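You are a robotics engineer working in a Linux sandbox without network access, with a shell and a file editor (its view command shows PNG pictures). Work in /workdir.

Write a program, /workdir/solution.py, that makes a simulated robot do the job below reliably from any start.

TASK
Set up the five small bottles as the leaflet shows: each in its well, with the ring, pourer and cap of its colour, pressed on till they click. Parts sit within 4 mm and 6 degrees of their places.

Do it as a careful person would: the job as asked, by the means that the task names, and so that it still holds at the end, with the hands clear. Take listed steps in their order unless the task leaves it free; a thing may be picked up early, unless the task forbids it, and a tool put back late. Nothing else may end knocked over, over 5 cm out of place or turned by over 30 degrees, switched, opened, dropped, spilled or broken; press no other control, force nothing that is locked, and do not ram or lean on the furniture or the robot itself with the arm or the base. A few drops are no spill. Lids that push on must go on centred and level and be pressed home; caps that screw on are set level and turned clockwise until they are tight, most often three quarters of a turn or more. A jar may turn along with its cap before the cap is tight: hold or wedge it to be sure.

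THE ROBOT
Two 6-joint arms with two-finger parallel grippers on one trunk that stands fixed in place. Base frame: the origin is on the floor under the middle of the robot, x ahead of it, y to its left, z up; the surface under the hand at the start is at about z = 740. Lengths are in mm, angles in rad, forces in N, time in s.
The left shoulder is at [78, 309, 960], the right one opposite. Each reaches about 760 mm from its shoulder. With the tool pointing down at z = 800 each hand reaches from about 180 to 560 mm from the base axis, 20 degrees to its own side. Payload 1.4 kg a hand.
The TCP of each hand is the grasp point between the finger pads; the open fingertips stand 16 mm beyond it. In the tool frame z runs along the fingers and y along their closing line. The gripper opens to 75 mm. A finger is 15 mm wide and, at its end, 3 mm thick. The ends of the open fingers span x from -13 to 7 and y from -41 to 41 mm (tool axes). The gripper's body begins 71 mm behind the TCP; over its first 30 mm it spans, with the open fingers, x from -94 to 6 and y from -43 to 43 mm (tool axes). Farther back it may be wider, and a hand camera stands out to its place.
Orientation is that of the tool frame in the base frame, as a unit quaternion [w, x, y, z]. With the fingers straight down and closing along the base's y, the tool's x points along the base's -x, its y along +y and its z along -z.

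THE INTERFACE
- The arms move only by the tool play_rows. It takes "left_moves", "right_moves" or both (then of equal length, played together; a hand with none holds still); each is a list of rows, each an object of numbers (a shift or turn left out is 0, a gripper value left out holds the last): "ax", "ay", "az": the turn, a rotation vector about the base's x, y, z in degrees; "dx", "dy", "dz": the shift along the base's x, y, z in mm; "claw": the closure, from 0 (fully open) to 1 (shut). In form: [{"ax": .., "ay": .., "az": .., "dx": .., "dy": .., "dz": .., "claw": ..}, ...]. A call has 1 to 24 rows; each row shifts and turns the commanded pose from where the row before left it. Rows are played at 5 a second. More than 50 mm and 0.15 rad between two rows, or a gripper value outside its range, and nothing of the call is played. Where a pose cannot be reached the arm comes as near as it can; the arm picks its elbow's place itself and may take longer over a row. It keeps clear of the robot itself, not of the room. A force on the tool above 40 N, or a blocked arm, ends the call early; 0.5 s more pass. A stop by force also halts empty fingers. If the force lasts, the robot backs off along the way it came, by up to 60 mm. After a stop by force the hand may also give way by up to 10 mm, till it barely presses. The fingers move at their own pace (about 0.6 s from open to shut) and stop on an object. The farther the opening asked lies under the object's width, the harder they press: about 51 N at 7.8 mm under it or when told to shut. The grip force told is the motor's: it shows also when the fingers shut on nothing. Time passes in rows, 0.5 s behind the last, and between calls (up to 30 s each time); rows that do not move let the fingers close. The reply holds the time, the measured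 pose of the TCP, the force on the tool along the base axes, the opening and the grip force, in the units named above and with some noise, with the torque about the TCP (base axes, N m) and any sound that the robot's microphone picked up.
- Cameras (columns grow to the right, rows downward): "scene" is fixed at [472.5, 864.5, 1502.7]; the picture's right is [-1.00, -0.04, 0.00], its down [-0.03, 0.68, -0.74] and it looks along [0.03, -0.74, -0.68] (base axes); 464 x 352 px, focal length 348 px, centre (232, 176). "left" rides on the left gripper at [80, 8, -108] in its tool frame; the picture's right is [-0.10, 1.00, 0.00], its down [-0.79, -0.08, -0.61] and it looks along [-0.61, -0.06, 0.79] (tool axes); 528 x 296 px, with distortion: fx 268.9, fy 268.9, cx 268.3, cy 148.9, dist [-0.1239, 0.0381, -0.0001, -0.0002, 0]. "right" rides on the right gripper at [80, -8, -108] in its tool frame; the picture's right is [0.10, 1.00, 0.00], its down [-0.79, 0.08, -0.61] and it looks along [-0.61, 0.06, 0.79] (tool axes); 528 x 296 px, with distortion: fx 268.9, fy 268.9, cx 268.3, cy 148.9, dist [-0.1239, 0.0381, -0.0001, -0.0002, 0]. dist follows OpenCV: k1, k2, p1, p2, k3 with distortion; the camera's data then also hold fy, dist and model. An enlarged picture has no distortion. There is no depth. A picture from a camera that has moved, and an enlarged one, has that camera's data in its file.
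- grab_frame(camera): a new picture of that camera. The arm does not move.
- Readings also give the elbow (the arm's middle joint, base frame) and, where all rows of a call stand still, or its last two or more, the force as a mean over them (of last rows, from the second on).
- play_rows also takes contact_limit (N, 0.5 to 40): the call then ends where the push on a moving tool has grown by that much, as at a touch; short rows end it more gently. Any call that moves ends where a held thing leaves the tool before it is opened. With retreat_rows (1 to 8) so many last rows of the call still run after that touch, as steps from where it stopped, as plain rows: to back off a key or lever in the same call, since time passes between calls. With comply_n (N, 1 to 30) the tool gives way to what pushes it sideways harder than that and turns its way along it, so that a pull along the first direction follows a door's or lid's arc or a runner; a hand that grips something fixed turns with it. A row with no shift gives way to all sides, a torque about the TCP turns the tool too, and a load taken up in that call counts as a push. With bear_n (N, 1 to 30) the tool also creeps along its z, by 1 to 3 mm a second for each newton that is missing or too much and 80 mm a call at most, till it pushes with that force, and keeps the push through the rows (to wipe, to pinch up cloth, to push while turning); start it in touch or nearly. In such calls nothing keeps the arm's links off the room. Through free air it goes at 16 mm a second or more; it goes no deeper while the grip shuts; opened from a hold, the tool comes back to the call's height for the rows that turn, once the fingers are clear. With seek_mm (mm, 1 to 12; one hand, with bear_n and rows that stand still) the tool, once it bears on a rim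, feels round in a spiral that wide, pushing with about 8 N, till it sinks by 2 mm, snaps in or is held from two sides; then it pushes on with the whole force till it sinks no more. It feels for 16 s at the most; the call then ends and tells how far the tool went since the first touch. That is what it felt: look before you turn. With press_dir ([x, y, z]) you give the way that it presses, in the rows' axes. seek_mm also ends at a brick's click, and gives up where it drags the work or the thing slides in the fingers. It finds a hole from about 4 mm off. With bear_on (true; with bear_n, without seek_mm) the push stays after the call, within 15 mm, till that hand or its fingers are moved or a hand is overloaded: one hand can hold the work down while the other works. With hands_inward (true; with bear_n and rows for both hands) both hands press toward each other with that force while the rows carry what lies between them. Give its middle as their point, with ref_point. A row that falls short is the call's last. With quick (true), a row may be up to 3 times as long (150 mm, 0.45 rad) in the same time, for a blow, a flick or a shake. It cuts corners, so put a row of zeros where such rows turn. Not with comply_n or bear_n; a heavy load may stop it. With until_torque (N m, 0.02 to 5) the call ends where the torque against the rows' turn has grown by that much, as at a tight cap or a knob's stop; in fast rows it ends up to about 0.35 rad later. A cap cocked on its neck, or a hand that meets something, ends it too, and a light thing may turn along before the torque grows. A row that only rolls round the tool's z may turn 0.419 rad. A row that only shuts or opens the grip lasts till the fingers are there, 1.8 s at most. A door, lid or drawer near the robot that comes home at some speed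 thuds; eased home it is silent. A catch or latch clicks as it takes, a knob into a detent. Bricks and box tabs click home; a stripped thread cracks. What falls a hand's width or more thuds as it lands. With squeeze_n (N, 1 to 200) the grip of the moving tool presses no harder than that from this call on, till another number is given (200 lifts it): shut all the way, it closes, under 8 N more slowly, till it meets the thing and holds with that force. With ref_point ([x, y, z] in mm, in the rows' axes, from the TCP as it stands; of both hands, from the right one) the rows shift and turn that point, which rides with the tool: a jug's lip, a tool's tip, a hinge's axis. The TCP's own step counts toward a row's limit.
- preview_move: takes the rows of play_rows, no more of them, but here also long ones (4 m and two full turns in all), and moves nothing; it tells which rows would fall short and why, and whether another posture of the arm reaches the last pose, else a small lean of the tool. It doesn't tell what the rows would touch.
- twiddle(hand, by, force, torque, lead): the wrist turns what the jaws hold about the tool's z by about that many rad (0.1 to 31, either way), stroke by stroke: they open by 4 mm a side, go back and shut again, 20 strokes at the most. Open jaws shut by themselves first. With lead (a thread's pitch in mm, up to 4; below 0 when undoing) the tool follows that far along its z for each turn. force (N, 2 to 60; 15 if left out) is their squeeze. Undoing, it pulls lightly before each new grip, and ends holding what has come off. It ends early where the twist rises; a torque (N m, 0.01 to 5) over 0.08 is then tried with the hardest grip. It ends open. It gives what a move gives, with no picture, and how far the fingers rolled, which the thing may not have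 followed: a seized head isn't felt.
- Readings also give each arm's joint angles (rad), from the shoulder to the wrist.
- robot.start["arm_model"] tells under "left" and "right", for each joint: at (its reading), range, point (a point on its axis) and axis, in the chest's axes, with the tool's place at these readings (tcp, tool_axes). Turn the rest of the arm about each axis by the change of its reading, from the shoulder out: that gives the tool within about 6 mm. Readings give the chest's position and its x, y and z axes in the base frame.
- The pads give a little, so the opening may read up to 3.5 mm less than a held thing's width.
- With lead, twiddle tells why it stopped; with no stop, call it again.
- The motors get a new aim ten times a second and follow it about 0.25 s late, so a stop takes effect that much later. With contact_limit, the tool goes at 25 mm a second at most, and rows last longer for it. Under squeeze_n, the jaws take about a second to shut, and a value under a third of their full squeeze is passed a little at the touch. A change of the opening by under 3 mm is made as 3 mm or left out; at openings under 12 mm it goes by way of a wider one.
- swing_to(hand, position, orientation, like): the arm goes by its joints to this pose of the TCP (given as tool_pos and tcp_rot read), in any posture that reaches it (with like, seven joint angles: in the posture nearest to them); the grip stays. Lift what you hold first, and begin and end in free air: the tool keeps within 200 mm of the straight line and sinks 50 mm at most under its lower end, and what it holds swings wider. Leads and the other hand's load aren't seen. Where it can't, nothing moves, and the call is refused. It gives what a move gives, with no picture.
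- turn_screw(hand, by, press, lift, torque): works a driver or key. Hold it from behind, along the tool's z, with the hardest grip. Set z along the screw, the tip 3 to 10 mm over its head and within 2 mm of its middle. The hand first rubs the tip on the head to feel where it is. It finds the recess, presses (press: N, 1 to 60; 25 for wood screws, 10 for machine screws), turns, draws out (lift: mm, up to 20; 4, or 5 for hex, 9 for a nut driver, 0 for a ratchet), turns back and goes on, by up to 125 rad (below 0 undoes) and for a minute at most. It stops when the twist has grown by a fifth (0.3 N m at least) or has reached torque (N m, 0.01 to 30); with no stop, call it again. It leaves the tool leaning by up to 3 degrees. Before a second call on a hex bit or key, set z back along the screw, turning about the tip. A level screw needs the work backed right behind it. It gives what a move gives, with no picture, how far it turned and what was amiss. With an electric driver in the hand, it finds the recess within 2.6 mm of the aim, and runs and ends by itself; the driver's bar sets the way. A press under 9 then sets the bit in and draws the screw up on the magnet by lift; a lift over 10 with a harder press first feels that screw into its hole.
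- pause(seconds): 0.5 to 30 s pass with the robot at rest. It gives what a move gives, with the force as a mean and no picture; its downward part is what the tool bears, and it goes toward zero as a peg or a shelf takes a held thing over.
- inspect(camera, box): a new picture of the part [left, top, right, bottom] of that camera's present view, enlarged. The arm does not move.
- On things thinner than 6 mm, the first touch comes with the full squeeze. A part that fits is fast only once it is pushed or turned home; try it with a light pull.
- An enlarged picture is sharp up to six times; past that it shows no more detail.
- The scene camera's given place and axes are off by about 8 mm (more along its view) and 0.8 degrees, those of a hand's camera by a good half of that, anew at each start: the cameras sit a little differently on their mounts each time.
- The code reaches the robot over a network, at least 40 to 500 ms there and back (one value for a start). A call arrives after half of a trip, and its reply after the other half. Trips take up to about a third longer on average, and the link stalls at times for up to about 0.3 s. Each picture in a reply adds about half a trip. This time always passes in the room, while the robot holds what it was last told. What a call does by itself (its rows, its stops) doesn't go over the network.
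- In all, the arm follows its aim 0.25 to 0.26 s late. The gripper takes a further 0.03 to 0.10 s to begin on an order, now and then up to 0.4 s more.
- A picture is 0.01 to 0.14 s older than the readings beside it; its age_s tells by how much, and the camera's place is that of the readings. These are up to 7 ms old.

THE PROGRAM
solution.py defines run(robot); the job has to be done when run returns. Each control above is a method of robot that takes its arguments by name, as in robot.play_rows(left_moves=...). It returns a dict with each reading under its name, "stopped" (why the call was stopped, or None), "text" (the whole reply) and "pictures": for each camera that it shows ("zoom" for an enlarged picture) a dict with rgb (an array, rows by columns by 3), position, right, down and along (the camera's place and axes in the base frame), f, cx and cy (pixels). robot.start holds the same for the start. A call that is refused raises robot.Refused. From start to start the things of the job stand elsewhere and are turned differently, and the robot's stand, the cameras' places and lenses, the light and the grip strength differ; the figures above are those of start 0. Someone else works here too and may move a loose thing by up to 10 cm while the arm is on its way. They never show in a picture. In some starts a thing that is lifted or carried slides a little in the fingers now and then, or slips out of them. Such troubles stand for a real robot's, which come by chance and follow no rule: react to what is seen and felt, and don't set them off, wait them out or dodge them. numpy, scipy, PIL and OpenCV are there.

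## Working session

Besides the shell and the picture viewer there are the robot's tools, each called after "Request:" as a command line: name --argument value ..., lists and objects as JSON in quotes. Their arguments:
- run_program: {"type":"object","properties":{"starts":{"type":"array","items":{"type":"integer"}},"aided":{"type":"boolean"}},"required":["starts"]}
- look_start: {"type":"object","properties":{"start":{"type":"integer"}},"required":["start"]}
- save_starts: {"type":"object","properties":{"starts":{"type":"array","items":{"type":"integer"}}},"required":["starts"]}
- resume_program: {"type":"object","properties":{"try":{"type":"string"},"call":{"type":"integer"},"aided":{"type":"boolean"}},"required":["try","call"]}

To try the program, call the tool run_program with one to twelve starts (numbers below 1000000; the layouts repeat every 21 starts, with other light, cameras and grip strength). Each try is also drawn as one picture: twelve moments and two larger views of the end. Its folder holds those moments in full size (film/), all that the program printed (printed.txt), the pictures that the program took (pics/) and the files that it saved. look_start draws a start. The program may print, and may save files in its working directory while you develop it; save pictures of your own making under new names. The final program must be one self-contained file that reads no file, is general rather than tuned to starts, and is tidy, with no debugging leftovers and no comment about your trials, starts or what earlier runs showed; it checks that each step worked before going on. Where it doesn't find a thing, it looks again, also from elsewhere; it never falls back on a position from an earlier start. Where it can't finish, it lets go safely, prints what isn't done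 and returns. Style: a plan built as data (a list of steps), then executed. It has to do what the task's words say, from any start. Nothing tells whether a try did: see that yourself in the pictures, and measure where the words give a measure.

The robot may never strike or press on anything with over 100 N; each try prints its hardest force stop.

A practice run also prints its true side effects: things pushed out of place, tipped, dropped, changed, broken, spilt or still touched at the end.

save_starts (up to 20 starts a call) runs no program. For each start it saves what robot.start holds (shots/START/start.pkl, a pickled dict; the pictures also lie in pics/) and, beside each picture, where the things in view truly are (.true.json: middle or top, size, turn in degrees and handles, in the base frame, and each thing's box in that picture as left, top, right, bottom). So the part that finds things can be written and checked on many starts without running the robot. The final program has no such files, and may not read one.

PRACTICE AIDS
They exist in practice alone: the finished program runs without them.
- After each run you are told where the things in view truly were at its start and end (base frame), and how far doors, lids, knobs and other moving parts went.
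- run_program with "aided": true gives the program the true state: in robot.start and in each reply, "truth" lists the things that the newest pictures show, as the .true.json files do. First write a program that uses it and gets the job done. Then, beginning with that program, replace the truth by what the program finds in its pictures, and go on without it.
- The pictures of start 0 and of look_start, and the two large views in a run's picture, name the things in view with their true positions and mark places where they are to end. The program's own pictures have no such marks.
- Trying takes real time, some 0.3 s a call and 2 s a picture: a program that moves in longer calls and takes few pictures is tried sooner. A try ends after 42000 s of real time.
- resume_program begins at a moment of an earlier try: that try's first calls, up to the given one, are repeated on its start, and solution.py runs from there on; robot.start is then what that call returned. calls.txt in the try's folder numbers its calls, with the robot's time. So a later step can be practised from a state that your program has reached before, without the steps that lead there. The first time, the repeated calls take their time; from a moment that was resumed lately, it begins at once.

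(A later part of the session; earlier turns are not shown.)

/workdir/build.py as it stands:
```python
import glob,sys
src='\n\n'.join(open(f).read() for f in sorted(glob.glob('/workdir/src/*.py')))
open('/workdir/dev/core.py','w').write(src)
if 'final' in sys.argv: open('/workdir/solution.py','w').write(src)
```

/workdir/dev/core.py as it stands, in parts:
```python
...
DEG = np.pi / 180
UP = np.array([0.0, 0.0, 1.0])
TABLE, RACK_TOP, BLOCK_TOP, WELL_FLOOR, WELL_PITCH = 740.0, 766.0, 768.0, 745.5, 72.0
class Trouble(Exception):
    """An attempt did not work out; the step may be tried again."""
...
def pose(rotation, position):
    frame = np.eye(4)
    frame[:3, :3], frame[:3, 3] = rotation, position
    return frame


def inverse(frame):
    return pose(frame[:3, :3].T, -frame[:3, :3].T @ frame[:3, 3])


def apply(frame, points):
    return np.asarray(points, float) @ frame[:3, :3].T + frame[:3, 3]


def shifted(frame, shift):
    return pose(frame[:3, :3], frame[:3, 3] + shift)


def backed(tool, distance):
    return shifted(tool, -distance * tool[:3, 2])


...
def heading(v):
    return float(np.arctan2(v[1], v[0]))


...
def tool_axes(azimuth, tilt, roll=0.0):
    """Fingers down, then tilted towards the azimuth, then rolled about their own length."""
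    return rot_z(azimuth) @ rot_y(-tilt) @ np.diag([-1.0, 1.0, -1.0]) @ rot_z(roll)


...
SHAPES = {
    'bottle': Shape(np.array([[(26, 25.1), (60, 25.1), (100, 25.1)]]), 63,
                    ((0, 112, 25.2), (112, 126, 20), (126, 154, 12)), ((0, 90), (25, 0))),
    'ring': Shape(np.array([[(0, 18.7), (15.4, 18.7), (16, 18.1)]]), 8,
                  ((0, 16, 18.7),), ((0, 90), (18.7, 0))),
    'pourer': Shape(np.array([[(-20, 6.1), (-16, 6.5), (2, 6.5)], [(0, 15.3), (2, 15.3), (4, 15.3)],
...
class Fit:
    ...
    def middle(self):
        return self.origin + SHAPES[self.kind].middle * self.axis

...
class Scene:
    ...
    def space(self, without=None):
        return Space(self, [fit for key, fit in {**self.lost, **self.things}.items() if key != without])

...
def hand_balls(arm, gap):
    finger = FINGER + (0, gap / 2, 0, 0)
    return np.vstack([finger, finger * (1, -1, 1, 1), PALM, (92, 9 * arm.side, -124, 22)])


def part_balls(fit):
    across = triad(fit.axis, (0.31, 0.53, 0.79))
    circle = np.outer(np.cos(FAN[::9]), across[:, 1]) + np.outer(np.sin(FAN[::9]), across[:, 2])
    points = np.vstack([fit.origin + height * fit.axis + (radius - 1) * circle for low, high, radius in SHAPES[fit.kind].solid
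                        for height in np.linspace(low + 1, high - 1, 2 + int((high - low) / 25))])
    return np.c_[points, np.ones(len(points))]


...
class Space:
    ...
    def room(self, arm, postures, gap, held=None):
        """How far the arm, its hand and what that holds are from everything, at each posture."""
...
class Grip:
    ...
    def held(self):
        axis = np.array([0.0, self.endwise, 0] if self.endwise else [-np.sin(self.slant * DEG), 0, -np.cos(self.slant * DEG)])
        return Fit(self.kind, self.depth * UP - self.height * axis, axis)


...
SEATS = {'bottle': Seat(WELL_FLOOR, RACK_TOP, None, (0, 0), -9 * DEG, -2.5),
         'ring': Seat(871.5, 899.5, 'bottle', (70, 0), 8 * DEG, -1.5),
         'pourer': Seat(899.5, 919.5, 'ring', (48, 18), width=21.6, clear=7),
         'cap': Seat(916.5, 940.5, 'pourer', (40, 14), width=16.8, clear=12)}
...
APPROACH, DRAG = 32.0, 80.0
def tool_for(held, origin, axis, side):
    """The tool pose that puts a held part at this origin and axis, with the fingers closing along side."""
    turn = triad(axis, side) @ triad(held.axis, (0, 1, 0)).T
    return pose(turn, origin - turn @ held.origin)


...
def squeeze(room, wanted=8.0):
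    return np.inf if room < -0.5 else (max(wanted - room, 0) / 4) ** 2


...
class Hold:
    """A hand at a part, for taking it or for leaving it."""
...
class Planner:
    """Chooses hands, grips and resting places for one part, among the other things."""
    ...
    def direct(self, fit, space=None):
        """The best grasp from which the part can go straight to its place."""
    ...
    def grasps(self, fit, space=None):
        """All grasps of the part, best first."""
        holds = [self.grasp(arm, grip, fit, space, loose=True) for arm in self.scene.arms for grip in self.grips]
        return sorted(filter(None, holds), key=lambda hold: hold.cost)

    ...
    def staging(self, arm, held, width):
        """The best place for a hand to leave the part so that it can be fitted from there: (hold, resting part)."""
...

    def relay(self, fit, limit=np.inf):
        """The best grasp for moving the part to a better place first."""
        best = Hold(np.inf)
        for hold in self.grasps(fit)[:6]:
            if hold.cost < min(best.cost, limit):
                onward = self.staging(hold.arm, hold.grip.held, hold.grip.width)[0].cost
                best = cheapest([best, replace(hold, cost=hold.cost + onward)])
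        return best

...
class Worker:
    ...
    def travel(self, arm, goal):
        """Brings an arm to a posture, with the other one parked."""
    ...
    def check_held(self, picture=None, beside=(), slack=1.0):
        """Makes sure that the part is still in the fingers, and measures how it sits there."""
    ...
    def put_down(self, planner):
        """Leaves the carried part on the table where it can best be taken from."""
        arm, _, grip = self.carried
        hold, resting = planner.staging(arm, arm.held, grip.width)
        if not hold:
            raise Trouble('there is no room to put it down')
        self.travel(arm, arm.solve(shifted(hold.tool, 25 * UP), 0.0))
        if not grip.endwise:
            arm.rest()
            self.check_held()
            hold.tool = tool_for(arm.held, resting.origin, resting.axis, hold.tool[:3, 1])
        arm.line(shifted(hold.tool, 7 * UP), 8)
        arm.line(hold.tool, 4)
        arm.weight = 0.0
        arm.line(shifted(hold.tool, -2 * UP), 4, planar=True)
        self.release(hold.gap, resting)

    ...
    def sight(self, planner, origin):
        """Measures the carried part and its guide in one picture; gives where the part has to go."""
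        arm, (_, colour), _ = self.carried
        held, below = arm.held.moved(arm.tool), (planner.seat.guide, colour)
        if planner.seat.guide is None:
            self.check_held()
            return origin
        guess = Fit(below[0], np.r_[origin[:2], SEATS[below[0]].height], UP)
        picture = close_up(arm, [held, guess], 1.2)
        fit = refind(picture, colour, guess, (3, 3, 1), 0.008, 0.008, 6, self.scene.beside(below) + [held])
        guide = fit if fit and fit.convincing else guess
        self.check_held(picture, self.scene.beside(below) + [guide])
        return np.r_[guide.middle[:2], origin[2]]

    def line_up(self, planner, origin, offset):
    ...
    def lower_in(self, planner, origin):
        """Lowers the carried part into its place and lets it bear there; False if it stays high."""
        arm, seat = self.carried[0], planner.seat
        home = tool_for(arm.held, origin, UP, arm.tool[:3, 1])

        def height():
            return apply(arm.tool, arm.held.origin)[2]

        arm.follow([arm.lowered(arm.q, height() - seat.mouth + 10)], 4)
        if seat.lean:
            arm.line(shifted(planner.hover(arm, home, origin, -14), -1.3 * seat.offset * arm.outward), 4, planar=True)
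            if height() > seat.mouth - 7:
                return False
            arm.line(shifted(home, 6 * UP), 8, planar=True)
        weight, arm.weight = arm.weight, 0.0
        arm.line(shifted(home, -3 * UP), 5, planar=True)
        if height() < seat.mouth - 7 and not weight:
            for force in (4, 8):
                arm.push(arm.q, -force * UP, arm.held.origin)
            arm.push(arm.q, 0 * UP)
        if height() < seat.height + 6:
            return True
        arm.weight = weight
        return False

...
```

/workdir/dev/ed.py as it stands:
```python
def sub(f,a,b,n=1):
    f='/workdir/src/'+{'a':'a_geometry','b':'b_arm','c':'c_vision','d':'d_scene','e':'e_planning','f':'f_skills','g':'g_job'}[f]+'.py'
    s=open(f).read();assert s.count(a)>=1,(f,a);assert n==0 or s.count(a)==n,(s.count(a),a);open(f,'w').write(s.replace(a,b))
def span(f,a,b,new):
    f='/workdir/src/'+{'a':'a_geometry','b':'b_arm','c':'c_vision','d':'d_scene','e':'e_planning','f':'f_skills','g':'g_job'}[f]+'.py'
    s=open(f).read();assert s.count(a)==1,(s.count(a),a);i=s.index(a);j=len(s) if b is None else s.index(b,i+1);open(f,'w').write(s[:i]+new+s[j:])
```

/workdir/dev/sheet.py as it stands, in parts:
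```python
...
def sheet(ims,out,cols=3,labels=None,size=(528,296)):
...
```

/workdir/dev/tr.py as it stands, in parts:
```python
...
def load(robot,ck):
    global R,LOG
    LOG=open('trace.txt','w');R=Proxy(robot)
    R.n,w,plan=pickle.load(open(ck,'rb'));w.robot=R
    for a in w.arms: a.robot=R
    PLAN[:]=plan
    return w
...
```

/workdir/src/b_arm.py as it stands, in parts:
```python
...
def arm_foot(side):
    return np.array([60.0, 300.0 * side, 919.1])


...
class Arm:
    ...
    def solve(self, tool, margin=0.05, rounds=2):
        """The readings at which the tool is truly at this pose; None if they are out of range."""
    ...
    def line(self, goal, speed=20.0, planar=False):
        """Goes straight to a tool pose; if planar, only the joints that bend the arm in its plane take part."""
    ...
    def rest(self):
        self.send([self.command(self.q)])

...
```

```bash
cd /workdir/dev && cat > /tmp/e1.py <<'EOF'
from ed import *
sub('f',"""        guess = Fit(below[0], np.r_[origin[:2], SEATS[below[0]].height], UP)
""","""        step = (planner.seat.height - SEATS[below[0]].height) * UP
        guess = Fit(below[0], origin - step, UP)
""")
sub('f',"        return np.r_[guide.middle[:2], origin[2]]\n","        return guide.middle - SHAPES[guide.kind].middle * UP + step\n")
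sub('f',"""            return apply(arm.tool, arm.held.origin)[2]

        arm.follow""","""            return apply(arm.tool, arm.held.origin)[2] - origin[2] + seat.height

        arm.follow""")
sub('f',"        if height() < seat.height + 6:\n","        if height() < seat.height + 7:\n")
sub('e',"""    def relay(self, fit, limit=np.inf):""","""    def anyhow(self, arm, held, width):
        \"\"\"Like staging(), for a part that is held too oddly to be laid down as it would rest.\"\"\"
        ways, balls = [(Hold(np.inf), None)], np.vstack([part_balls(held), hand_balls(arm, width)])
        for (cost, fit, _), tilt in itertools.product(self.stages, range(-20, 61, 10)):
            turn = tool_axes(heading(fit.middle - arm_foot(arm.side)), tilt * DEG)
            height = TABLE + 1 - (balls[:, :3] @ turn[2] - balls[:, 3]).min()
            tool = pose(turn, np.r_[(fit.middle - turn @ held.middle)[:2], height])
            q = arm.solve(tool)
            if q is not None and arm.solve(backed(tool, APPROACH)) is not None:
                cost += apply(tool, held.middle)[2] - TABLE + squeeze(self.space.room(arm, [q], width + 18)[0], 6)
                ways.append((Hold(cost, arm, tool, width + 18), fit))
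        return min(ways, key=lambda way: way[0].cost)

    def relay(self, fit, limit=np.inf):""")
span('f',"        hold, resting = planner.staging(arm, arm.held, grip.width)\n","        arm.line(shifted(hold.tool, 7 * UP), 8)","""        neat = planner.staging(arm, arm.held, grip.width)
        hold, resting = neat if neat[0] else planner.anyhow(arm, arm.held, grip.width)
        if not hold:
            raise Trouble('there is no room to put it down')
        self.travel(arm, arm.solve(shifted(hold.tool, 25 * UP), 0.0))
        if neat[0] and not grip.endwise:
            arm.rest()
            self.check_held()
            hold.tool = tool_for(arm.held, resting.origin, resting.axis, hold.tool[:3, 1])
""")
EOF
python3 /tmp/e1.py 2>&1 || PYTHONPATH=. python3 /tmp/e1.py; cd .. && python3 build.py && ls runs/037_start31/ck_* | head -3 && cd dev && cat > t17.py <<'EOF'
# planning check from a checkpoint
import sys,glob;from core import *
import pickle
np.set_printoptions(precision=1,suppress=True,linewidth=200)
def desc(h): return 'none' if not h else '%s %4d%s c%.1f gap%.0f'%(h.arm.name[0].upper(),h.grip.slant,'e' if h.grip.endwise else '',h.cost,h.gap)
n,w,plan=pickle.load(open(sys.argv[1],'rb'));S=w.scene
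if not hasattr(S,'lost'): S.lost={}
k=tuple(sys.argv[2:4]);f=S.things[k];print(f.origin,f.axis,apply(inverse(S.rack),f.origin))
P=Planner(S,k,len(sys.argv)>4);print('direct',desc(P.direct(f)),'relay',desc(P.relay(f)),[desc(h) for h in P.grasps(f)])
EOF
python3 t17.py $(ls ../runs/037_start31/ck_* | head -1) pourer purple early; grep -n "pourer', 'purple" ../runs/037_start31/trace.txt | head
```

```text
Traceback (most recent call last):
  File "/tmp/e1.py", line 1, in <module>
    from ed import *
ModuleNotFoundError: No module named 'ed'
runs/037_start31/ck_0145.pkl
runs/037_start31/ck_0164.pkl
runs/037_start31/ck_0201.pkl
[507.  290.5 765.5] [-0.  0.  1.] [-62.8 -17.6  -0.5]
direct L   25 c1.0 gap40 relay L   40 c4.0 gap40 ['L   25 c1.0 gap40', 'L   40 c1.0 gap40']
28: 201   249 ===== move_aside ('pourer', 'purple') real 260
29: 201   249 pick ('pourer', 'purple') left 40 c12.0 gap40 relay
276: 696   954 ===== fit ('pourer', 'purple') real 889
277: 696   954 pick ('pourer', 'purple') right 81 c0.3 gap40 
```

```bash
cd /workdir && printf "import sys;sys.path.insert(0,'/workdir/dev')\nimport tr\nrun=tr.run\n" > solution.py
```

```text
(no output)
```

Request:
run_program --starts '[23,24,25,27,29,30]'

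```text
start 23: the program ran to its end; ended at 1634 s after 1116 calls; force stops 0; side effects: none; picture: runs/048_start23/film.png
truly, at the start (base frame, mm): small vodka bottle middle [327.0, -250.0, 817.0], turned 160.0 degrees; orange neck ring middle [366.0, 439.0, 748.0], turned -103.0 degrees; small schnapps bottle middle [573.0, 493.0, 817.0], turned 147.0 degrees; red neck ring middle [696.0, 402.0, 748.0], turned 73.0 degrees; small puree bottle middle [513.0, -152.0, 817.0], turned 104.0 degrees; purple neck ring middle [339.0, 186.0, 748.0], turned 40.0 degrees; small cordial bottle middle [689.0, 661.0, 817.0], turned -84.0 degrees; green neck ring middle [464.0, 321.0, 748.0], turned -115.0 degrees; small syrup bottle middle [556.0, 593.0, 817.0], turned 144.0 degrees; blue neck ring middle [479.0, 459.0, 748.0], turned 8.0 degrees; orange pourer middle [248.0, -40.0, 753.0], turned -105.0 degrees; orange dust cap middle [404.0, 502.0, 749.0], turned 19.0 degrees; red pourer middle [314.0, 77.0, 753.0], turned -17.0 degrees; red dust cap middle [413.0, 402.0, 749.0], turned -40.0 degrees; purple pourer middle [542.0, -70.0, 753.0], turned 163.0 degrees; purple dust cap middle [659.0, 332.0, 749.0], turned -136.0 degrees
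truly, at the end (base frame, mm): small vodka bottle middle [582.0, 328.0, 823.0], turned -132.0 degrees; orange neck ring middle [581.0, 328.0, 880.0], turned -128.0 degrees; small schnapps bottle middle [564.0, 258.0, 823.0], turned 122.0 degrees; red neck ring middle [565.0, 258.0, 880.0], turned 72.0 degrees; small puree bottle middle [545.0, 189.0, 823.0], turned 136.0 degrees; purple neck ring middle [546.0, 189.0, 880.0], turned 62.0 degrees; small cordial bottle middle [527.0, 120.0, 823.0], turned -164.0 degrees; green neck ring middle [527.0, 119.0, 880.0], turned -138.0 degrees; small syrup bottle middle [507.0, 49.0, 823.0], turned 83.0 degrees; blue neck ring middle [508.0, 49.0, 880.0], turned -42.0 degrees; orange pourer middle [582.0, 328.0, 911.0], turned 172.0 degrees; orange dust cap middle [582.0, 328.0, 932.0], turned -179.0 degrees; red pourer middle [564.0, 258.0, 911.0], turned -161.0 degrees; red dust cap middle [564.0, 258.0, 932.0], turned 174.0 degrees; purple pourer middle [545.0, 189.0, 911.0], turned -94.0 degrees; purple dust cap middle [545.0, 189.0, 932.0], turned -160.0 degrees
[258] the purple bottle: it is not before the fingers
[1116] All five bottles are set up.
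calls 1116 sim 1634 real 1372 cpu 50

start 24: the program ran to its end; ended at 1624 s after 1167 calls; force stops 0; side effects: none; picture: runs/048_start24/film.png
truly, at the start (base frame, mm): small vodka bottle middle [602.0, -208.0, 817.0], turned 24.0 degrees; orange neck ring middle [317.0, 150.0, 748.0], turned -9.0 degrees; small schnapps bottle middle [605.0, 489.0, 817.0], turned -164.0 degrees; red neck ring middle [559.0, 654.0, 748.0], turned -114.0 degrees; small puree bottle middle [421.0, -162.0, 817.0], turned 149.0 degrees; purple neck ring middle [367.0, 95.0, 748.0], turned -141.0 degrees; small cordial bottle middle [498.0, 540.0, 817.0], turned 126.0 degrees; green neck ring middle [419.0, 527.0, 748.0], turned 131.0 degrees; small syrup bottle middle [378.0, 201.0, 817.0], turned 55.0 degrees; blue neck ring middle [400.0, 313.0, 748.0], turned -78.0 degrees; orange pourer middle [258.0, 42.0, 753.0], turned -113.0 degrees; orange dust cap middle [338.0, 335.0, 749.0], turned 141.0 degrees; red pourer middle [208.0, -241.0, 752.0], turned -86.0 degrees; red dust cap middle [637.0, 416.0, 749.0], turned -1.0 degrees; purple pourer middle [421.0, -321.0, 753.0], turned 50.0 degrees; purple dust cap middle [375.0, 402.0, 749.0], turned 79.0 degrees
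truly, at the end (base frame, mm): small vodka bottle middle [548.0, 292.0, 823.0], turned 71.0 degrees; orange neck ring middle [548.0, 292.0, 880.0], turned 35.0 degrees; small schnapps bottle middle [528.0, 223.0, 823.0], turned 166.0 degrees; red neck ring middle [529.0, 222.0, 880.0], turned -157.0 degrees; small puree bottle middle [510.0, 154.0, 823.0], turned -177.0 degrees; purple neck ring middle [511.0, 154.0, 880.0], turned -126.0 degrees; small cordial bottle middle [491.0, 84.0, 823.0], turned 70.0 degrees; green neck ring middle [492.0, 83.0, 880.0], turned 72.0 degrees; small syrup bottle middle [472.0, 15.0, 823.0], turned 39.0 degrees; blue neck ring middle [471.0, 15.0, 880.0], turned -115.0 degrees; orange pourer middle [548.0, 292.0, 911.0], turned 130.0 degrees; orange dust cap middle [548.0, 292.0, 932.0], turned -180.0 degrees; red pourer middle [528.0, 223.0, 911.0], turned -121.0 degrees; red dust cap middle [528.0, 223.0, 932.0], turned -114.0 degrees; purple pourer middle [510.0, 154.0, 911.0], turned -133.0 degrees; purple dust cap middle [510.0, 154.0, 932.0], turned 161.0 degrees
[279] the green bottle did not go in; lining it up again
[595] the red pourer did not go in; lining it up again
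[607] the red pourer did not go in; lining it up again
[754] the blue pourer: it lies differently now
[1167] All five bottles are set up.
calls 1167 sim 1624 real 1423 cpu 52

start 25: the program ran to its end; ended at 1515 s after 1166 calls; force stops 0; side effects: none; picture: runs/048_start25/film.png
truly, at the start (base frame, mm): small vodka bottle middle [263.0, -244.0, 817.0], turned 151.0 degrees; orange neck ring middle [411.0, 540.0, 748.0], turned -42.0 degrees; small schnapps bottle middle [568.0, 655.0, 817.0], turned -84.0 degrees; red neck ring middle [342.0, 178.0, 748.0], turned 149.0 degrees; small puree bottle middle [570.0, -66.0, 817.0], turned -16.0 degrees; purple neck ring middle [374.0, 480.0, 748.0], turned -59.0 degrees; small cordial bottle middle [625.0, 720.0, 817.0], turned 151.0 degrees; green neck ring middle [636.0, 359.0, 748.0], turned -28.0 degrees; small syrup bottle middle [612.0, 563.0, 817.0], turned -63.0 degrees; blue neck ring middle [408.0, 344.0, 748.0], turned -16.0 degrees; orange pourer middle [257.0, 110.0, 753.0], turned -67.0 degrees; orange dust cap middle [643.0, 443.0, 749.0], turned 52.0 degrees; red pourer middle [414.0, -33.0, 753.0], turned 101.0 degrees; red dust cap middle [330.0, 257.0, 749.0], turned 19.0 degrees; purple pourer middle [373.0, -1.0, 752.0], turned -118.0 degrees; purple dust cap middle [493.0, 461.0, 749.0], turned 140.0 degrees
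truly, at the end (base frame, mm): small vodka bottle middle [547.0, 363.0, 823.0], turned -131.0 degrees; orange neck ring middle [548.0, 363.0, 880.0], turned -67.0 degrees; small schnapps bottle middle [528.0, 294.0, 823.0], turned -121.0 degrees; red neck ring middle [528.0, 294.0, 880.0], turned 171.0 degrees; small puree bottle middle [510.0, 224.0, 823.0], turned 8.0 degrees; purple neck ring middle [511.0, 223.0, 880.0], turned -98.0 degrees; small cordial bottle middle [493.0, 154.0, 823.0], turned 94.0 degrees; green neck ring middle [493.0, 154.0, 880.0], turned -54.0 degrees; small syrup bottle middle [472.0, 85.0, 823.0], turned -117.0 degrees; blue neck ring middle [473.0, 84.0, 880.0], turned -52.0 degrees; orange pourer middle [547.0, 363.0, 911.0], turned 175.0 degrees; orange dust cap middle [547.0, 363.0, 932.0], turned -156.0 degrees; red pourer middle [528.0, 294.0, 911.0], turned -113.0 degrees; red dust cap middle [528.0, 294.0, 932.0], turned -178.0 degrees; purple pourer middle [510.0, 224.0, 911.0], turned -156.0 degrees; purple dust cap middle [510.0, 224.0, 932.0], turned 176.0 degrees
[636] the purple pourer: it lies differently now
[1166] All five bottles are set up.
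calls 1166 sim 1515 real 1318 cpu 50

start 27: the program ran to its end; ended at 2028 s after 1151 calls; force stops 0; side effects: none; picture: runs/048_start27/film.png
truly, at the start (base frame, mm): small vodka bottle middle [531.0, -356.0, 817.0], turned 28.0 degrees; orange neck ring middle [339.0, 69.0, 748.0], turned -117.0 degrees; small schnapps bottle middle [526.0, 398.0, 817.0], turned -36.0 degrees; red neck ring middle [431.0, 304.0, 748.0], turned 99.0 degrees; small puree bottle middle [458.0, -280.0, 817.0], turned 151.0 degrees; purple neck ring middle [585.0, -219.0, 748.0], turned -154.0 degrees; small cordial bottle middle [455.0, 455.0, 817.0], turned -65.0 degrees; green neck ring middle [653.0, 261.0, 748.0], turned 44.0 degrees; small syrup bottle middle [753.0, 289.0, 817.0], turned -21.0 degrees; blue neck ring middle [416.0, 127.0, 748.0], turned -93.0 degrees; orange pourer middle [439.0, -176.0, 752.0], turned -87.0 degrees; orange dust cap middle [601.0, 302.0, 749.0], turned -151.0 degrees; red pourer middle [348.0, -301.0, 753.0], turned -126.0 degrees; red dust cap middle [432.0, -19.0, 749.0], turned -129.0 degrees; purple pourer middle [405.0, -248.0, 753.0], turned 125.0 degrees; purple dust cap middle [502.0, 196.0, 749.0], turned -114.0 degrees
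truly, at the end (base frame, mm): small vodka bottle middle [582.0, 185.0, 823.0], turned 87.0 degrees; orange neck ring middle [583.0, 185.0, 880.0], turned -89.0 degrees; small schnapps bottle middle [564.0, 117.0, 823.0], turned -67.0 degrees; red neck ring middle [564.0, 116.0, 880.0], turned 79.0 degrees; small puree bottle middle [545.0, 46.0, 823.0], turned -174.0 degrees; purple neck ring middle [545.0, 45.0, 880.0], turned -87.0 degrees; small cordial bottle middle [527.0, -21.0, 823.0], turned -121.0 degrees; green neck ring middle [528.0, -22.0, 880.0], turned 29.0 degrees; small syrup bottle middle [509.0, -91.0, 823.0], turned -58.0 degrees; blue neck ring middle [509.0, -91.0, 880.0], turned -119.0 degrees; orange pourer middle [582.0, 185.0, 911.0], turned 54.0 degrees; orange dust cap middle [582.0, 185.0, 932.0], turned -126.0 degrees; red pourer middle [564.0, 117.0, 911.0], turned -109.0 degrees; red dust cap middle [564.0, 117.0, 932.0], turned 159.0 degrees; purple pourer middle [545.0, 46.0, 911.0], turned 19.0 degrees; purple dust cap middle [545.0, 46.0, 932.0], turned 139.0 degrees
[431] the purple ring: the right arm was stopped: stopped in row 8 (right hand): the held thing left the tool; the commanded pose is now the measured one
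[1151] All five bottles are set up.
calls 1151 sim 2028 real 1630 cpu 50

start 29: the program ran to its end; ended at 1356 s after 1087 calls; force stops 0; side effects: none; picture: runs/048_start29/film.png
truly, at the start (base frame, mm): small vodka bottle middle [458.0, -289.0, 817.0], turned -48.0 degrees; orange neck ring middle [406.0, 374.0, 748.0], turned -139.0 degrees; small schnapps bottle middle [626.0, 367.0, 817.0], turned 19.0 degrees; red neck ring middle [615.0, 515.0, 748.0], turned -178.0 degrees; small puree bottle middle [548.0, -218.0, 817.0], turned 165.0 degrees; purple neck ring middle [348.0, 78.0, 748.0], turned -119.0 degrees; small cordial bottle middle [676.0, 569.0, 817.0], turned -155.0 degrees; green neck ring middle [515.0, 451.0, 748.0], turned -141.0 degrees; small syrup bottle middle [421.0, 258.0, 817.0], turned 36.0 degrees; blue neck ring middle [419.0, 94.0, 748.0], turned -132.0 degrees; orange pourer middle [341.0, 159.0, 753.0], turned -3.0 degrees; orange dust cap middle [422.0, 549.0, 749.0], turned -95.0 degrees; red dust cap middle [480.0, 304.0, 749.0], turned -128.0 degrees; purple pourer middle [332.0, 281.0, 752.0], turned -152.0 degrees; purple dust cap middle [298.0, 8.0, 749.0], turned 12.0 degrees; green pourer middle [394.0, -319.0, 752.0], turned -66.0 degrees
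truly, at the end (base frame, mm): small vodka bottle middle [583.0, 256.0, 823.0], turned -9.0 degrees; orange neck ring middle [583.0, 256.0, 880.0], turned -155.0 degrees; small schnapps bottle middle [564.0, 188.0, 823.0], turned 13.0 degrees; red neck ring middle [564.0, 188.0, 880.0], turned 148.0 degrees; small puree bottle middle [545.0, 118.0, 823.0], turned -162.0 degrees; purple neck ring middle [546.0, 118.0, 880.0], turned -102.0 degrees; small cordial bottle middle [527.0, 49.0, 823.0], turned 154.0 degrees; green neck ring middle [528.0, 49.0, 880.0], turned 174.0 degrees; small syrup bottle middle [508.0, -20.0, 823.0], turned 9.0 degrees; blue neck ring middle [508.0, -21.0, 880.0], turned -139.0 degrees; orange pourer middle [583.0, 256.0, 911.0], turned -152.0 degrees; orange dust cap middle [583.0, 256.0, 932.0], turned -174.0 degrees; red pourer middle [564.0, 188.0, 911.0], turned -125.0 degrees; red dust cap middle [564.0, 188.0, 932.0], turned 178.0 degrees; purple pourer middle [545.0, 118.0, 911.0], turned 148.0 degrees; purple dust cap middle [545.0, 118.0, 932.0], turned 153.0 degrees
[433] the green ring did not go in; lining it up again
[824] the red cap: it lies differently now
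[1087] All five bottles are set up.
calls 1087 sim 1356 real 1208 cpu 45

start 30: the program ran to its end; ended at 1512 s after 1165 calls; force stops 0; side effects: none; picture: runs/048_start30/film.png
truly, at the start (base frame, mm): small vodka bottle middle [539.0, -286.0, 817.0], turned 137.0 degrees; orange neck ring middle [386.0, 195.0, 748.0], turned -173.0 degrees; small schnapps bottle middle [619.0, 412.0, 817.0], turned -74.0 degrees; red neck ring middle [462.0, 597.0, 748.0], turned 129.0 degrees; small puree bottle middle [555.0, -190.0, 817.0], turned -170.0 degrees; purple neck ring middle [334.0, 136.0, 748.0], turned 5.0 degrees; small cordial bottle middle [479.0, 495.0, 817.0], turned -79.0 degrees; green neck ring middle [427.0, 297.0, 748.0], turned -121.0 degrees; small syrup bottle middle [544.0, 553.0, 817.0], turned -72.0 degrees; blue neck ring middle [362.0, 370.0, 748.0], turned -85.0 degrees; orange pourer middle [216.0, -239.0, 752.0], turned 116.0 degrees; orange dust cap middle [448.0, 425.0, 749.0], turned 134.0 degrees; red pourer middle [234.0, -50.0, 753.0], turned 25.0 degrees; red dust cap middle [623.0, 274.0, 749.0], turned -85.0 degrees; purple pourer middle [255.0, 49.0, 752.0], turned -62.0 degrees; purple dust cap middle [386.0, 474.0, 749.0], turned 145.0 degrees
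truly, at the end (base frame, mm): small vodka bottle middle [547.0, 292.0, 823.0], turned -173.0 degrees; orange neck ring middle [546.0, 292.0, 880.0], turned -153.0 degrees; small schnapps bottle middle [528.0, 223.0, 823.0], turned -94.0 degrees; red neck ring middle [529.0, 222.0, 880.0], turned 84.0 degrees; small puree bottle middle [510.0, 154.0, 823.0], turned -143.0 degrees; purple neck ring middle [509.0, 154.0, 880.0], turned 33.0 degrees; small cordial bottle middle [491.0, 84.0, 823.0], turned -132.0 degrees; green neck ring middle [491.0, 84.0, 880.0], turned -146.0 degrees; small syrup bottle middle [473.0, 15.0, 823.0], turned -139.0 degrees; blue neck ring middle [472.0, 15.0, 880.0], turned -149.0 degrees; orange pourer middle [547.0, 292.0, 911.0], turned -162.0 degrees; orange dust cap middle [547.0, 292.0, 932.0], turned -180.0 degrees; red pourer middle [528.0, 223.0, 911.0], turned -142.0 degrees; red dust cap middle [528.0, 223.0, 932.0], turned 146.0 degrees; purple pourer middle [510.0, 154.0, 911.0], turned -133.0 degrees; purple dust cap middle [510.0, 154.0, 932.0], turned 166.0 degrees
[923] the green cap: it is not before the fingers
[1011] the blue cap: it is not where it was
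[1032] the blue cap: it is not where it was
[1053] the blue cap: it is not where it was
[1074] the blue cap: it is not where it was
[1165] All five bottles are set up.
calls 1165 sim 1512 real 1315 cpu 62
```

```bash
cd /workdir; ls runs/048_start30 | grep -v "^rf_\|^ck_"; ls runs/048_start30/film; awk '$1>=990 && $1<=1110' runs/048_start30/trace.txt | cut -c1-170
```

```text
calls.txt
film
film.png
pics
printed.txt
solution.py
trace.txt
00_0s.png
01_49s.png
02_91s.png
03_170s.png
04_239s.png
05_366s.png
06_505s.png
07_734s.png
08_857s.png
09_1058s.png
10_1239s.png
11_1512s.png
 990  1270    >> heard: snap
 990  1270    push 23 [480.8  88.3 941.4]
 993  1274 ===== fit ('cap', 'blue') real 1124
 993  1274 drag
 997  1283     refind cap d [-0.5 -1.6  1.3] tilt 0.9 mis 0.40 cov 61
 997  1283  measure cap [509.3 367.5 749.3] ax [ 87 -49  -3] mis 0.40 cov 61 was [510.  369.2 749.3]
 999  1287  last look [-15.5  33.4 121.4 -10.9  84.1  83.2]
1000  1287     refind cap d [0.6 0.6 0.7] tilt 3.6 mis 0.27 cov 49
1003  1291  reached err [-0.2 -0.6 -0.4] turn 0.6
1005  1297 pick ('cap', 'blue') left 92 c1.7 gap35 
1009  1304     refind cap None
1009  1304  measure None was [444.8 411.  749.3]
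1011  1304 !! the blue cap: it is not where it was
1011  1304 drag
1015  1312     refind cap d [ 2.   0.3 -0.7] tilt 0.3 mis 0.23 cov 47
1015  1312  measure cap [503.1 363.7 749.3] ax [ 93 -36  -3] mis 0.23 cov 47 was [501.1 363.4 749.3]
1017  1316  last look [-15.3  32.8 123.  -11.6  84.3  83.1]
1018  1316     refind cap d [ 1.1  1.4 -3.2] tilt 1.5 mis 0.48 cov 36
1024  1323  reached err [-1.7 -0.6 -1.2] turn 0.4
1026  1329 pick ('cap', 'blue') left 82 c1.1 gap35 
1030  1335     refind cap None
1030  1335  measure None was [438.7 407.4 749.3]
1032  1335 !! the blue cap: it is not where it was
1032  1335 drag
1036  1343     refind cap d [ 1.8  0.7 -0.2] tilt 0.4 mis 0.24 cov 45
1036  1343  measure cap [501.7 361.3 749.3] ax [ 96 -29  -3] mis 0.24 cov 45 was [500.  360.7 749.3]
1038  1347  last look [-15.2  32.4 123.2 -11.5  84.3  83.2]
1039  1347     refind cap d [ 1.6  2.5 -3.4] tilt 2.1 mis 0.46 cov 38
1045  1354  reached err [-2.  -0.7 -1.7] turn 0.3
1047  1360 pick ('cap', 'blue') left 82 c0.2 gap35 
1051  1366     refind cap None
1051  1366  measure None was [437.4 405.1 749.3]
1053  1366 !! the blue cap: it is not where it was
1053  1366 drag
1057  1373     refind cap d [ 2.1  0.  -1. ] tilt 0.2 mis 0.23 cov 46
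1057  1373  measure cap [497.  362.9 749.3] ax [ 95 -30  -3] mis 0.23 cov 46 was [494.9 362.9 749.3]
1059  1377  last look [-15.8  30.9 125.6 -12.7  83.9  82.9]
1060  1377     refind cap d [-0.2  1.2 -1.3] tilt 0.3 mis 0.47 cov 48
1066  1384  reached err [-2.5 -1.3 -2.4] turn 0.6
1068  1390 pick ('cap', 'blue') left 82 c0.3 gap35 
1072  1396     refind cap None
1072  1396  measure None was [432.5 406.4 749.3]
1074  1396 !! the blue cap: it is not where it was
1074  1396 pick ('cap', 'blue') left 0e c4.2 gap38 relay
1078  1403     refind cap d [ 1.7  1.2 -0.7] tilt 0.2 mis 0.20 cov 57
1078  1403  measure cap [490.9 365.  749.3] ax [ 95 -30  -3] mis 0.20 cov 57 was [489.3 363.8 749.3]
1080  1406  last look [-21.   66.1  51.5  71.2  71.5  59.4]
1081  1406     refind cap d [-0.7 -0.5 -0. ] tilt 0.3 mis 0.29 cov 65
1085  1411  reached err [0.7 0.1 0.3] turn 0.5
1087  1414  picked gap 31.9 cap [-0.2 15.3 11.5] ax [   0 -100    0] mis 1.00 cov 0
1087  1414 put_down
1093  1426  left at cap [304.1 158.8 749.3] ax [ 39 -92  -3] mis 1.00 cov 0
1093  1426 pick ('cap', 'blue') left 72 c0.1 gap35 
1097  1431  measure cap [305.4 161.2 749.3] ax [ 27 -96  -3] mis 0.04 cov 103 was [304.1 158.8 749.3]
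1099  1434  last look [ 43.2  44.3  95.6  56.3  98.5 -29.7]
1100  1434     refind cap d [ 0.4 -0.6 -0.1] tilt 0.5 mis 0.06 cov 94
1102  1437  reached err [ 0.7  0.2 -0.4] turn 0.3
1104  1438     refind cap d [-0.3 -0.1  0.5] tilt 1.1 mis 0.17 cov 35
1105  1440  picked gap 15.9 cap [18.2 -0.3 15.9] ax [-96   0 -29] mis 0.17 cov 35
1105  1440 put_in
1108  1445     refind pourer d [1.5 0.7 0.6] tilt 0.1 mis 0.21 cov 83
1108  1445     refind cap d [ 1.   0.2 -0.4] tilt 2.6 mis 0.19 cov 41
1108  1445  sight [1.5 0.7 0.6] held cap [18.1  0.4 17.3] ax [-94   0 -33] mis 0.19 cov 41
```

View /workdir/runs/048_start30/film.png

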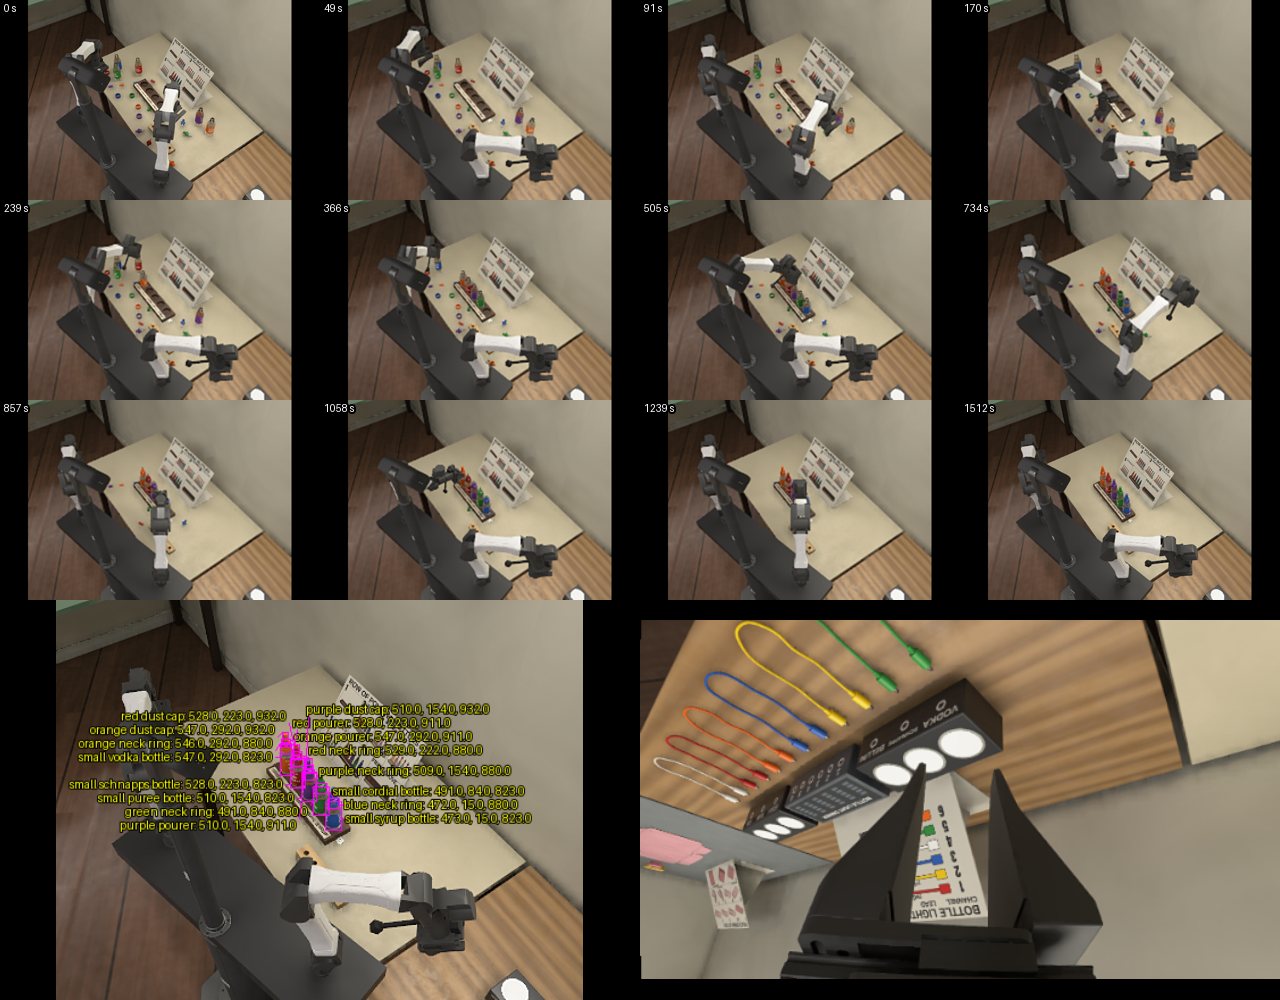

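```bash
cd /workdir && ls runs/048_start30/pics | awk -F_ '$1>=995 && $1<=1082' | tr '\n' ' '; cat dev/sheet.py; awk '$1>=415 && $1<=470' runs/048_start27/trace.txt | cut -c1-170
```

```text
1004_zoom.json 1004_zoom.png 1007_zoom.json 1007_zoom.png 1014_zoom.json 1014_zoom.png 1018_zoom.json 1018_zoom.png 1021_zoom.json 1021_zoom.png 1025_zoom.json 1025_zoom.png 1039_zoom.json 1039_zoom.png 1056_zoom.json 1056_zoom.png 1059_zoom.json 1059_zoom.png 1068_zoom.json 1068_zoom.png 1069_left.json 1069_left.png 1070_zoom.json 1070_zoom.png 1075_zoom.json 1075_zoom.png 1078_zoom.json 1078_zoom.png import sys,glob
from PIL import Image,ImageDraw
def sheet(ims,out,cols=3,labels=None,size=(528,296)):
    W=Image.new('RGB',(size[0]*cols,size[1]*((len(ims)+cols-1)//cols)))
    for i,im in enumerate(ims):
        im=Image.open(im).convert('RGB') if isinstance(im,str) else Image.fromarray(im)
        k=min(size[0]/im.width,size[1]/im.height)
        if abs(k-1)>1e-3: im=im.resize((int(im.width*k),int(im.height*k)),Image.LANCZOS)
        if labels: ImageDraw.Draw(im).text((3,2),str(labels[i]),fill=(255,255,0),stroke_width=1,stroke_fill=(0,0,0))
        W.paste(im,(size[0]*(i%cols),size[1]*(i//cols)))
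    W.save(out)
if __name__=='__main__':
    fs=sorted(glob.glob(sys.argv[1]+'/pics/*.png'))
    lo=int(sys.argv[2]) if len(sys.argv)>2 else 1; hi=int(sys.argv[3]) if len(sys.argv)>3 else 99999
    fs=[f for f in fs if lo<=int(f.split('/')[-1].split('_')[0])<=hi]
    cols=int(sys.argv[4]) if len(sys.argv)>4 else 3
    w=int(sys.argv[5]) if len(sys.argv)>5 else 528
    sheet(fs,'/workdir/pics/sheet.png',cols,[f.split('/')[-1][:-4] for f in fs],(w,w*296//528))
    print(len(fs))
 419   696  measure ring [ 585.  -226.6  740. ] ax [  0   0 100] mis 0.13 cov 101 was [ 585.8 -227.7  740. ]
 421   700  last look [  7.8  41.5 102.8  -4.7  87.3   0.3]
 422   700     refind ring d [-0.4 -0.3  0.5] tilt 0.5 mis 0.23 cov 87
 427   708  reached err [ 0.3  0.3 -0.2] turn 0.3
 429   710     refind ring d [1.2 0.3 0.3] tilt 0.4 mis 0.19 cov 79
 430   713  picked gap 36.7 ring [ 6.4  0.1 17.3] ax [-64   0 -77] mis 0.19 cov 79
 430   713 put_in
 431   715    >> heard: thud | stopped in row 8 (right hand): the held thing left the tool; the commanded pose is now the measured one
 431   715 !! the purple ring: the right arm was stopped: stopped in row 8 (right hand): the held thing left the tool; the commanded pose is now the measured one
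 434   720 search ('ring', 'purple')
 439   725  found ring [ 608.5 -194.9  740. ] ax [  0   0 100] mis 0.05 cov 140
 439   725 pick ('ring', 'purple') right 48 c1.1 gap55 
 443   734  measure ring [ 608.6 -194.6  740. ] ax [  0   0 100] mis 0.18 cov 106 was [ 608.5 -194.9  740. ]
 445   738  last look [  6.7  45.  102.7 -14.1  73.5 -12.8]
 446   738     refind ring d [0.2 0.8 0.1] tilt 0.3 mis 0.24 cov 85
 453   749  reached err [ 1.1 -0.3 -0.3] turn 0.6
 455   751     refind ring d [ 4.8  2.6 -0.2] tilt 1.0 mis 0.54 cov 64
 455   751     refind ring d [ 9.4  5.2 -3.1] tilt 4.6 mis 0.51 cov 81
 456   754  picked gap 36.7 ring [ 8.6 -0.  16.1] ax [-74   0 -67] mis 1.00 cov 0
 456   754 put_in
 459   758     refind bottle d [-0.3  0.6  1.8] tilt 0.3 mis 0.28 cov 76
 459   758     refind ring d [1.1 1.1 0.7] tilt 0.2 mis 0.20 cov 61
 459   758  sight [-0.3  0.6  1.8] held ring [ 7.2  0.3 17. ] ax [-75   0 -66] mis 0.20 cov 61
 462   765  hover [ 0.2 -0.3 37.2] lean 8.9 
 469   779  lowered True [ 1.9  0.4 -1. ]
```

```bash
cd /workdir/dev && python3 -c "
from sheet import *
d='../runs/048_start30/pics/'
sheet([d+f+'.png' for f in ('1004_zoom','1007_zoom','1056_zoom','1059_zoom','1069_left','1075_zoom')],'../pics/sheet.png',3,size=(440,247))"; cd ..; awk '$1>=575 && $1<=625' runs/048_start24/trace.txt | cut -c1-150; awk '$1>=268 && $1<=292' runs/048_start24/trace.txt | cut -c1-150;  awk '$1>=422 && $1<=446' runs/048_start29/trace.txt | cut -c1-150
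```

```text
 579   757  reached err [-0.7  0.9 -3.7] turn 1.3
 581   758     refind pourer d [ 0.6 -1.   0.2] tilt 2.4 mis 0.45 cov 53
 582   760  picked gap 20.6 pourer [12.7 -0.1 13.2] ax [-98   1 -22] mis 0.45 cov 53
 582   760 put_in
 586   768     refind ring d [2.3 5.5 4.5] tilt 0.3 mis 0.62 cov 36
 586   768     refind pourer d [-2.2 -1.9 -3. ] tilt 2.7 mis 0.27 cov 73
 586   768  sight [0. 0. 0.] held pourer [16.2  0.3 11.1] ax [-99   1 -17] mis 0.27 cov 73
 590   774     refind ring d [4.3 7.1 6.5] tilt 0.5 mis 0.34 cov 57
 590   774     refind pourer d [-0.   0.6  0.3] tilt 0.1 mis 0.13 cov 90
 590   774  sight [4.3 7.1 6.5] held pourer [15.9  0.7 11.4] ax [-99   1 -17] mis 0.13 cov 90
 593   777  hover [-1.1 -1.2 25.8] lean 3.8 
 595   781  lowered False [ 3.5  4.3 16.5]
 595   781 !! the red pourer did not go in; lining it up again
 600   787     refind ring d [2.2 5.4 4.6] tilt 0.8 mis 0.52 cov 54
 600   787     refind pourer d [-0.  -0.2 -0. ] tilt 0.3 mis 0.30 cov 78
 600   787  sight [0. 0. 0.] held pourer [15.9  0.6 11.2] ax [-99   1 -17] mis 0.30 cov 78
 604   793     refind ring d [4.8 3.4 4.8] tilt 0.6 mis 0.30 cov 53
 604   793     refind pourer d [ 1.5 -1.  -0. ] tilt 0.1 mis 0.19 cov 81
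 604   793  sight [4.8 3.4 4.8] held pourer [15.9 -1.2 11.4] ax [-99   0 -17] mis 0.19 cov 81
 605   794  hover [-0.3 -0.3 30.6] lean 3.8 
 607   798  lowered False [ 3.7  4.1 18.2]
 607   798 !! the red pourer did not go in; lining it up again
 612   804     refind ring d [-1.1  0.7  3.8] tilt 0.6 mis 0.42 cov 75
 612   804     refind pourer d [-1.7  0.7 -0.4] tilt 0.3 mis 0.09 cov 92
 612   804  sight [-1.1  0.7  3.8] held pourer [16.5  0.6 11. ] ax [-99   0 -17] mis 0.09 cov 92
 615   809     refind ring d [1.9 1.2 1.2] tilt 0.9 mis 0.43 cov 41
 615   809     refind pourer d [-0.6  1.1  0.7] tilt 0.2 mis 0.14 cov 93
 615   809  sight [1.9 1.2 1.2] held pourer [15.7  1.8 11.3] ax [-99   0 -17] mis 0.14 cov 93
 616   810  hover [-0.2  0.2 28.2] lean 1.7 
 621   818  lowered True [0.5 0.2 1.8]
 623   821 press
 270   322     refind bottle d [ 0.4 -0.3  1.5] tilt 0.2 mis 0.28 cov 57
 270   322  sight [0. 0. 0.] held bottle [109.1   1.5  96.5] ax [-76  -1 -65] mis 0.28 cov 57
 273   324     refind bottle d [-0.1  0.2 -0.8] tilt 0.4 mis 0.17 cov 63
 273   324  sight [0. 0. 0.] held bottle [110.    1.5  96.7] ax [-77  -1 -64] mis 0.17 cov 63
 277   328  hover [ 2.2 -1.  30.7] lean 7.4 
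 279   332  lowered False [ 2.2 -0.6 21.7]
 279   332 !! the green bottle did not go in; lining it up again
 284   336     refind bottle d [-0.9 -0.2  0.7] tilt 0.6 mis 0.32 cov 54
 284   336  sight [0. 0. 0.] held bottle [110.5   0.8  95.2] ax [-77  -1 -63] mis 0.32 cov 54
 285   338  hover [ 1.8 -1.7 32.7] lean 7.6 
 289   348  lowered True [-1.9  1.4  1.8]
 423   485  reached err [ 0.7 -0.2  0.5] turn 0.6
 425   486     refind ring d [ 0.  -0.3 -1.4] tilt 0.6 mis 0.04 cov 86
 426   488  picked gap 37.1 ring [ 5.9 -0.2 18.3] ax [-50  -1 -87] mis 0.04 cov 86
 426   488 put_in
 429   492     refind bottle d [ 0.3 -1.6  0.1] tilt 0.2 mis 0.31 cov 135
 429   492     refind ring d [-0.2 -0.   0.3] tilt 0.0 mis 0.08 cov 76
 429   492  sight [ 0.3 -1.6  0.1] held ring [ 5.9 -0.3 18.1] ax [-50  -1 -87] mis 0.08 cov 76
 431   496  hover [-0.5 -0.4 39.3] lean 9.3 
 433   500  lowered False [13.4 -6.8 33.3]
 433   500 !! the green ring did not go in; lining it up again
 438   506     refind bottle d [1.7 0.1 0.3] tilt 0.2 mis 0.31 cov 144
 438   506     refind ring d [ 0.1  0.7 -0.2] tilt 0.2 mis 0.12 cov 81
 438   506  sight [1.7 0.1 0.3] held ring [ 6.2  0.4 18. ] ax [-50  -1 -86] mis 0.12 cov 81
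 440   510  hover [-0.2  0.4 39.8] lean 9.3 
```

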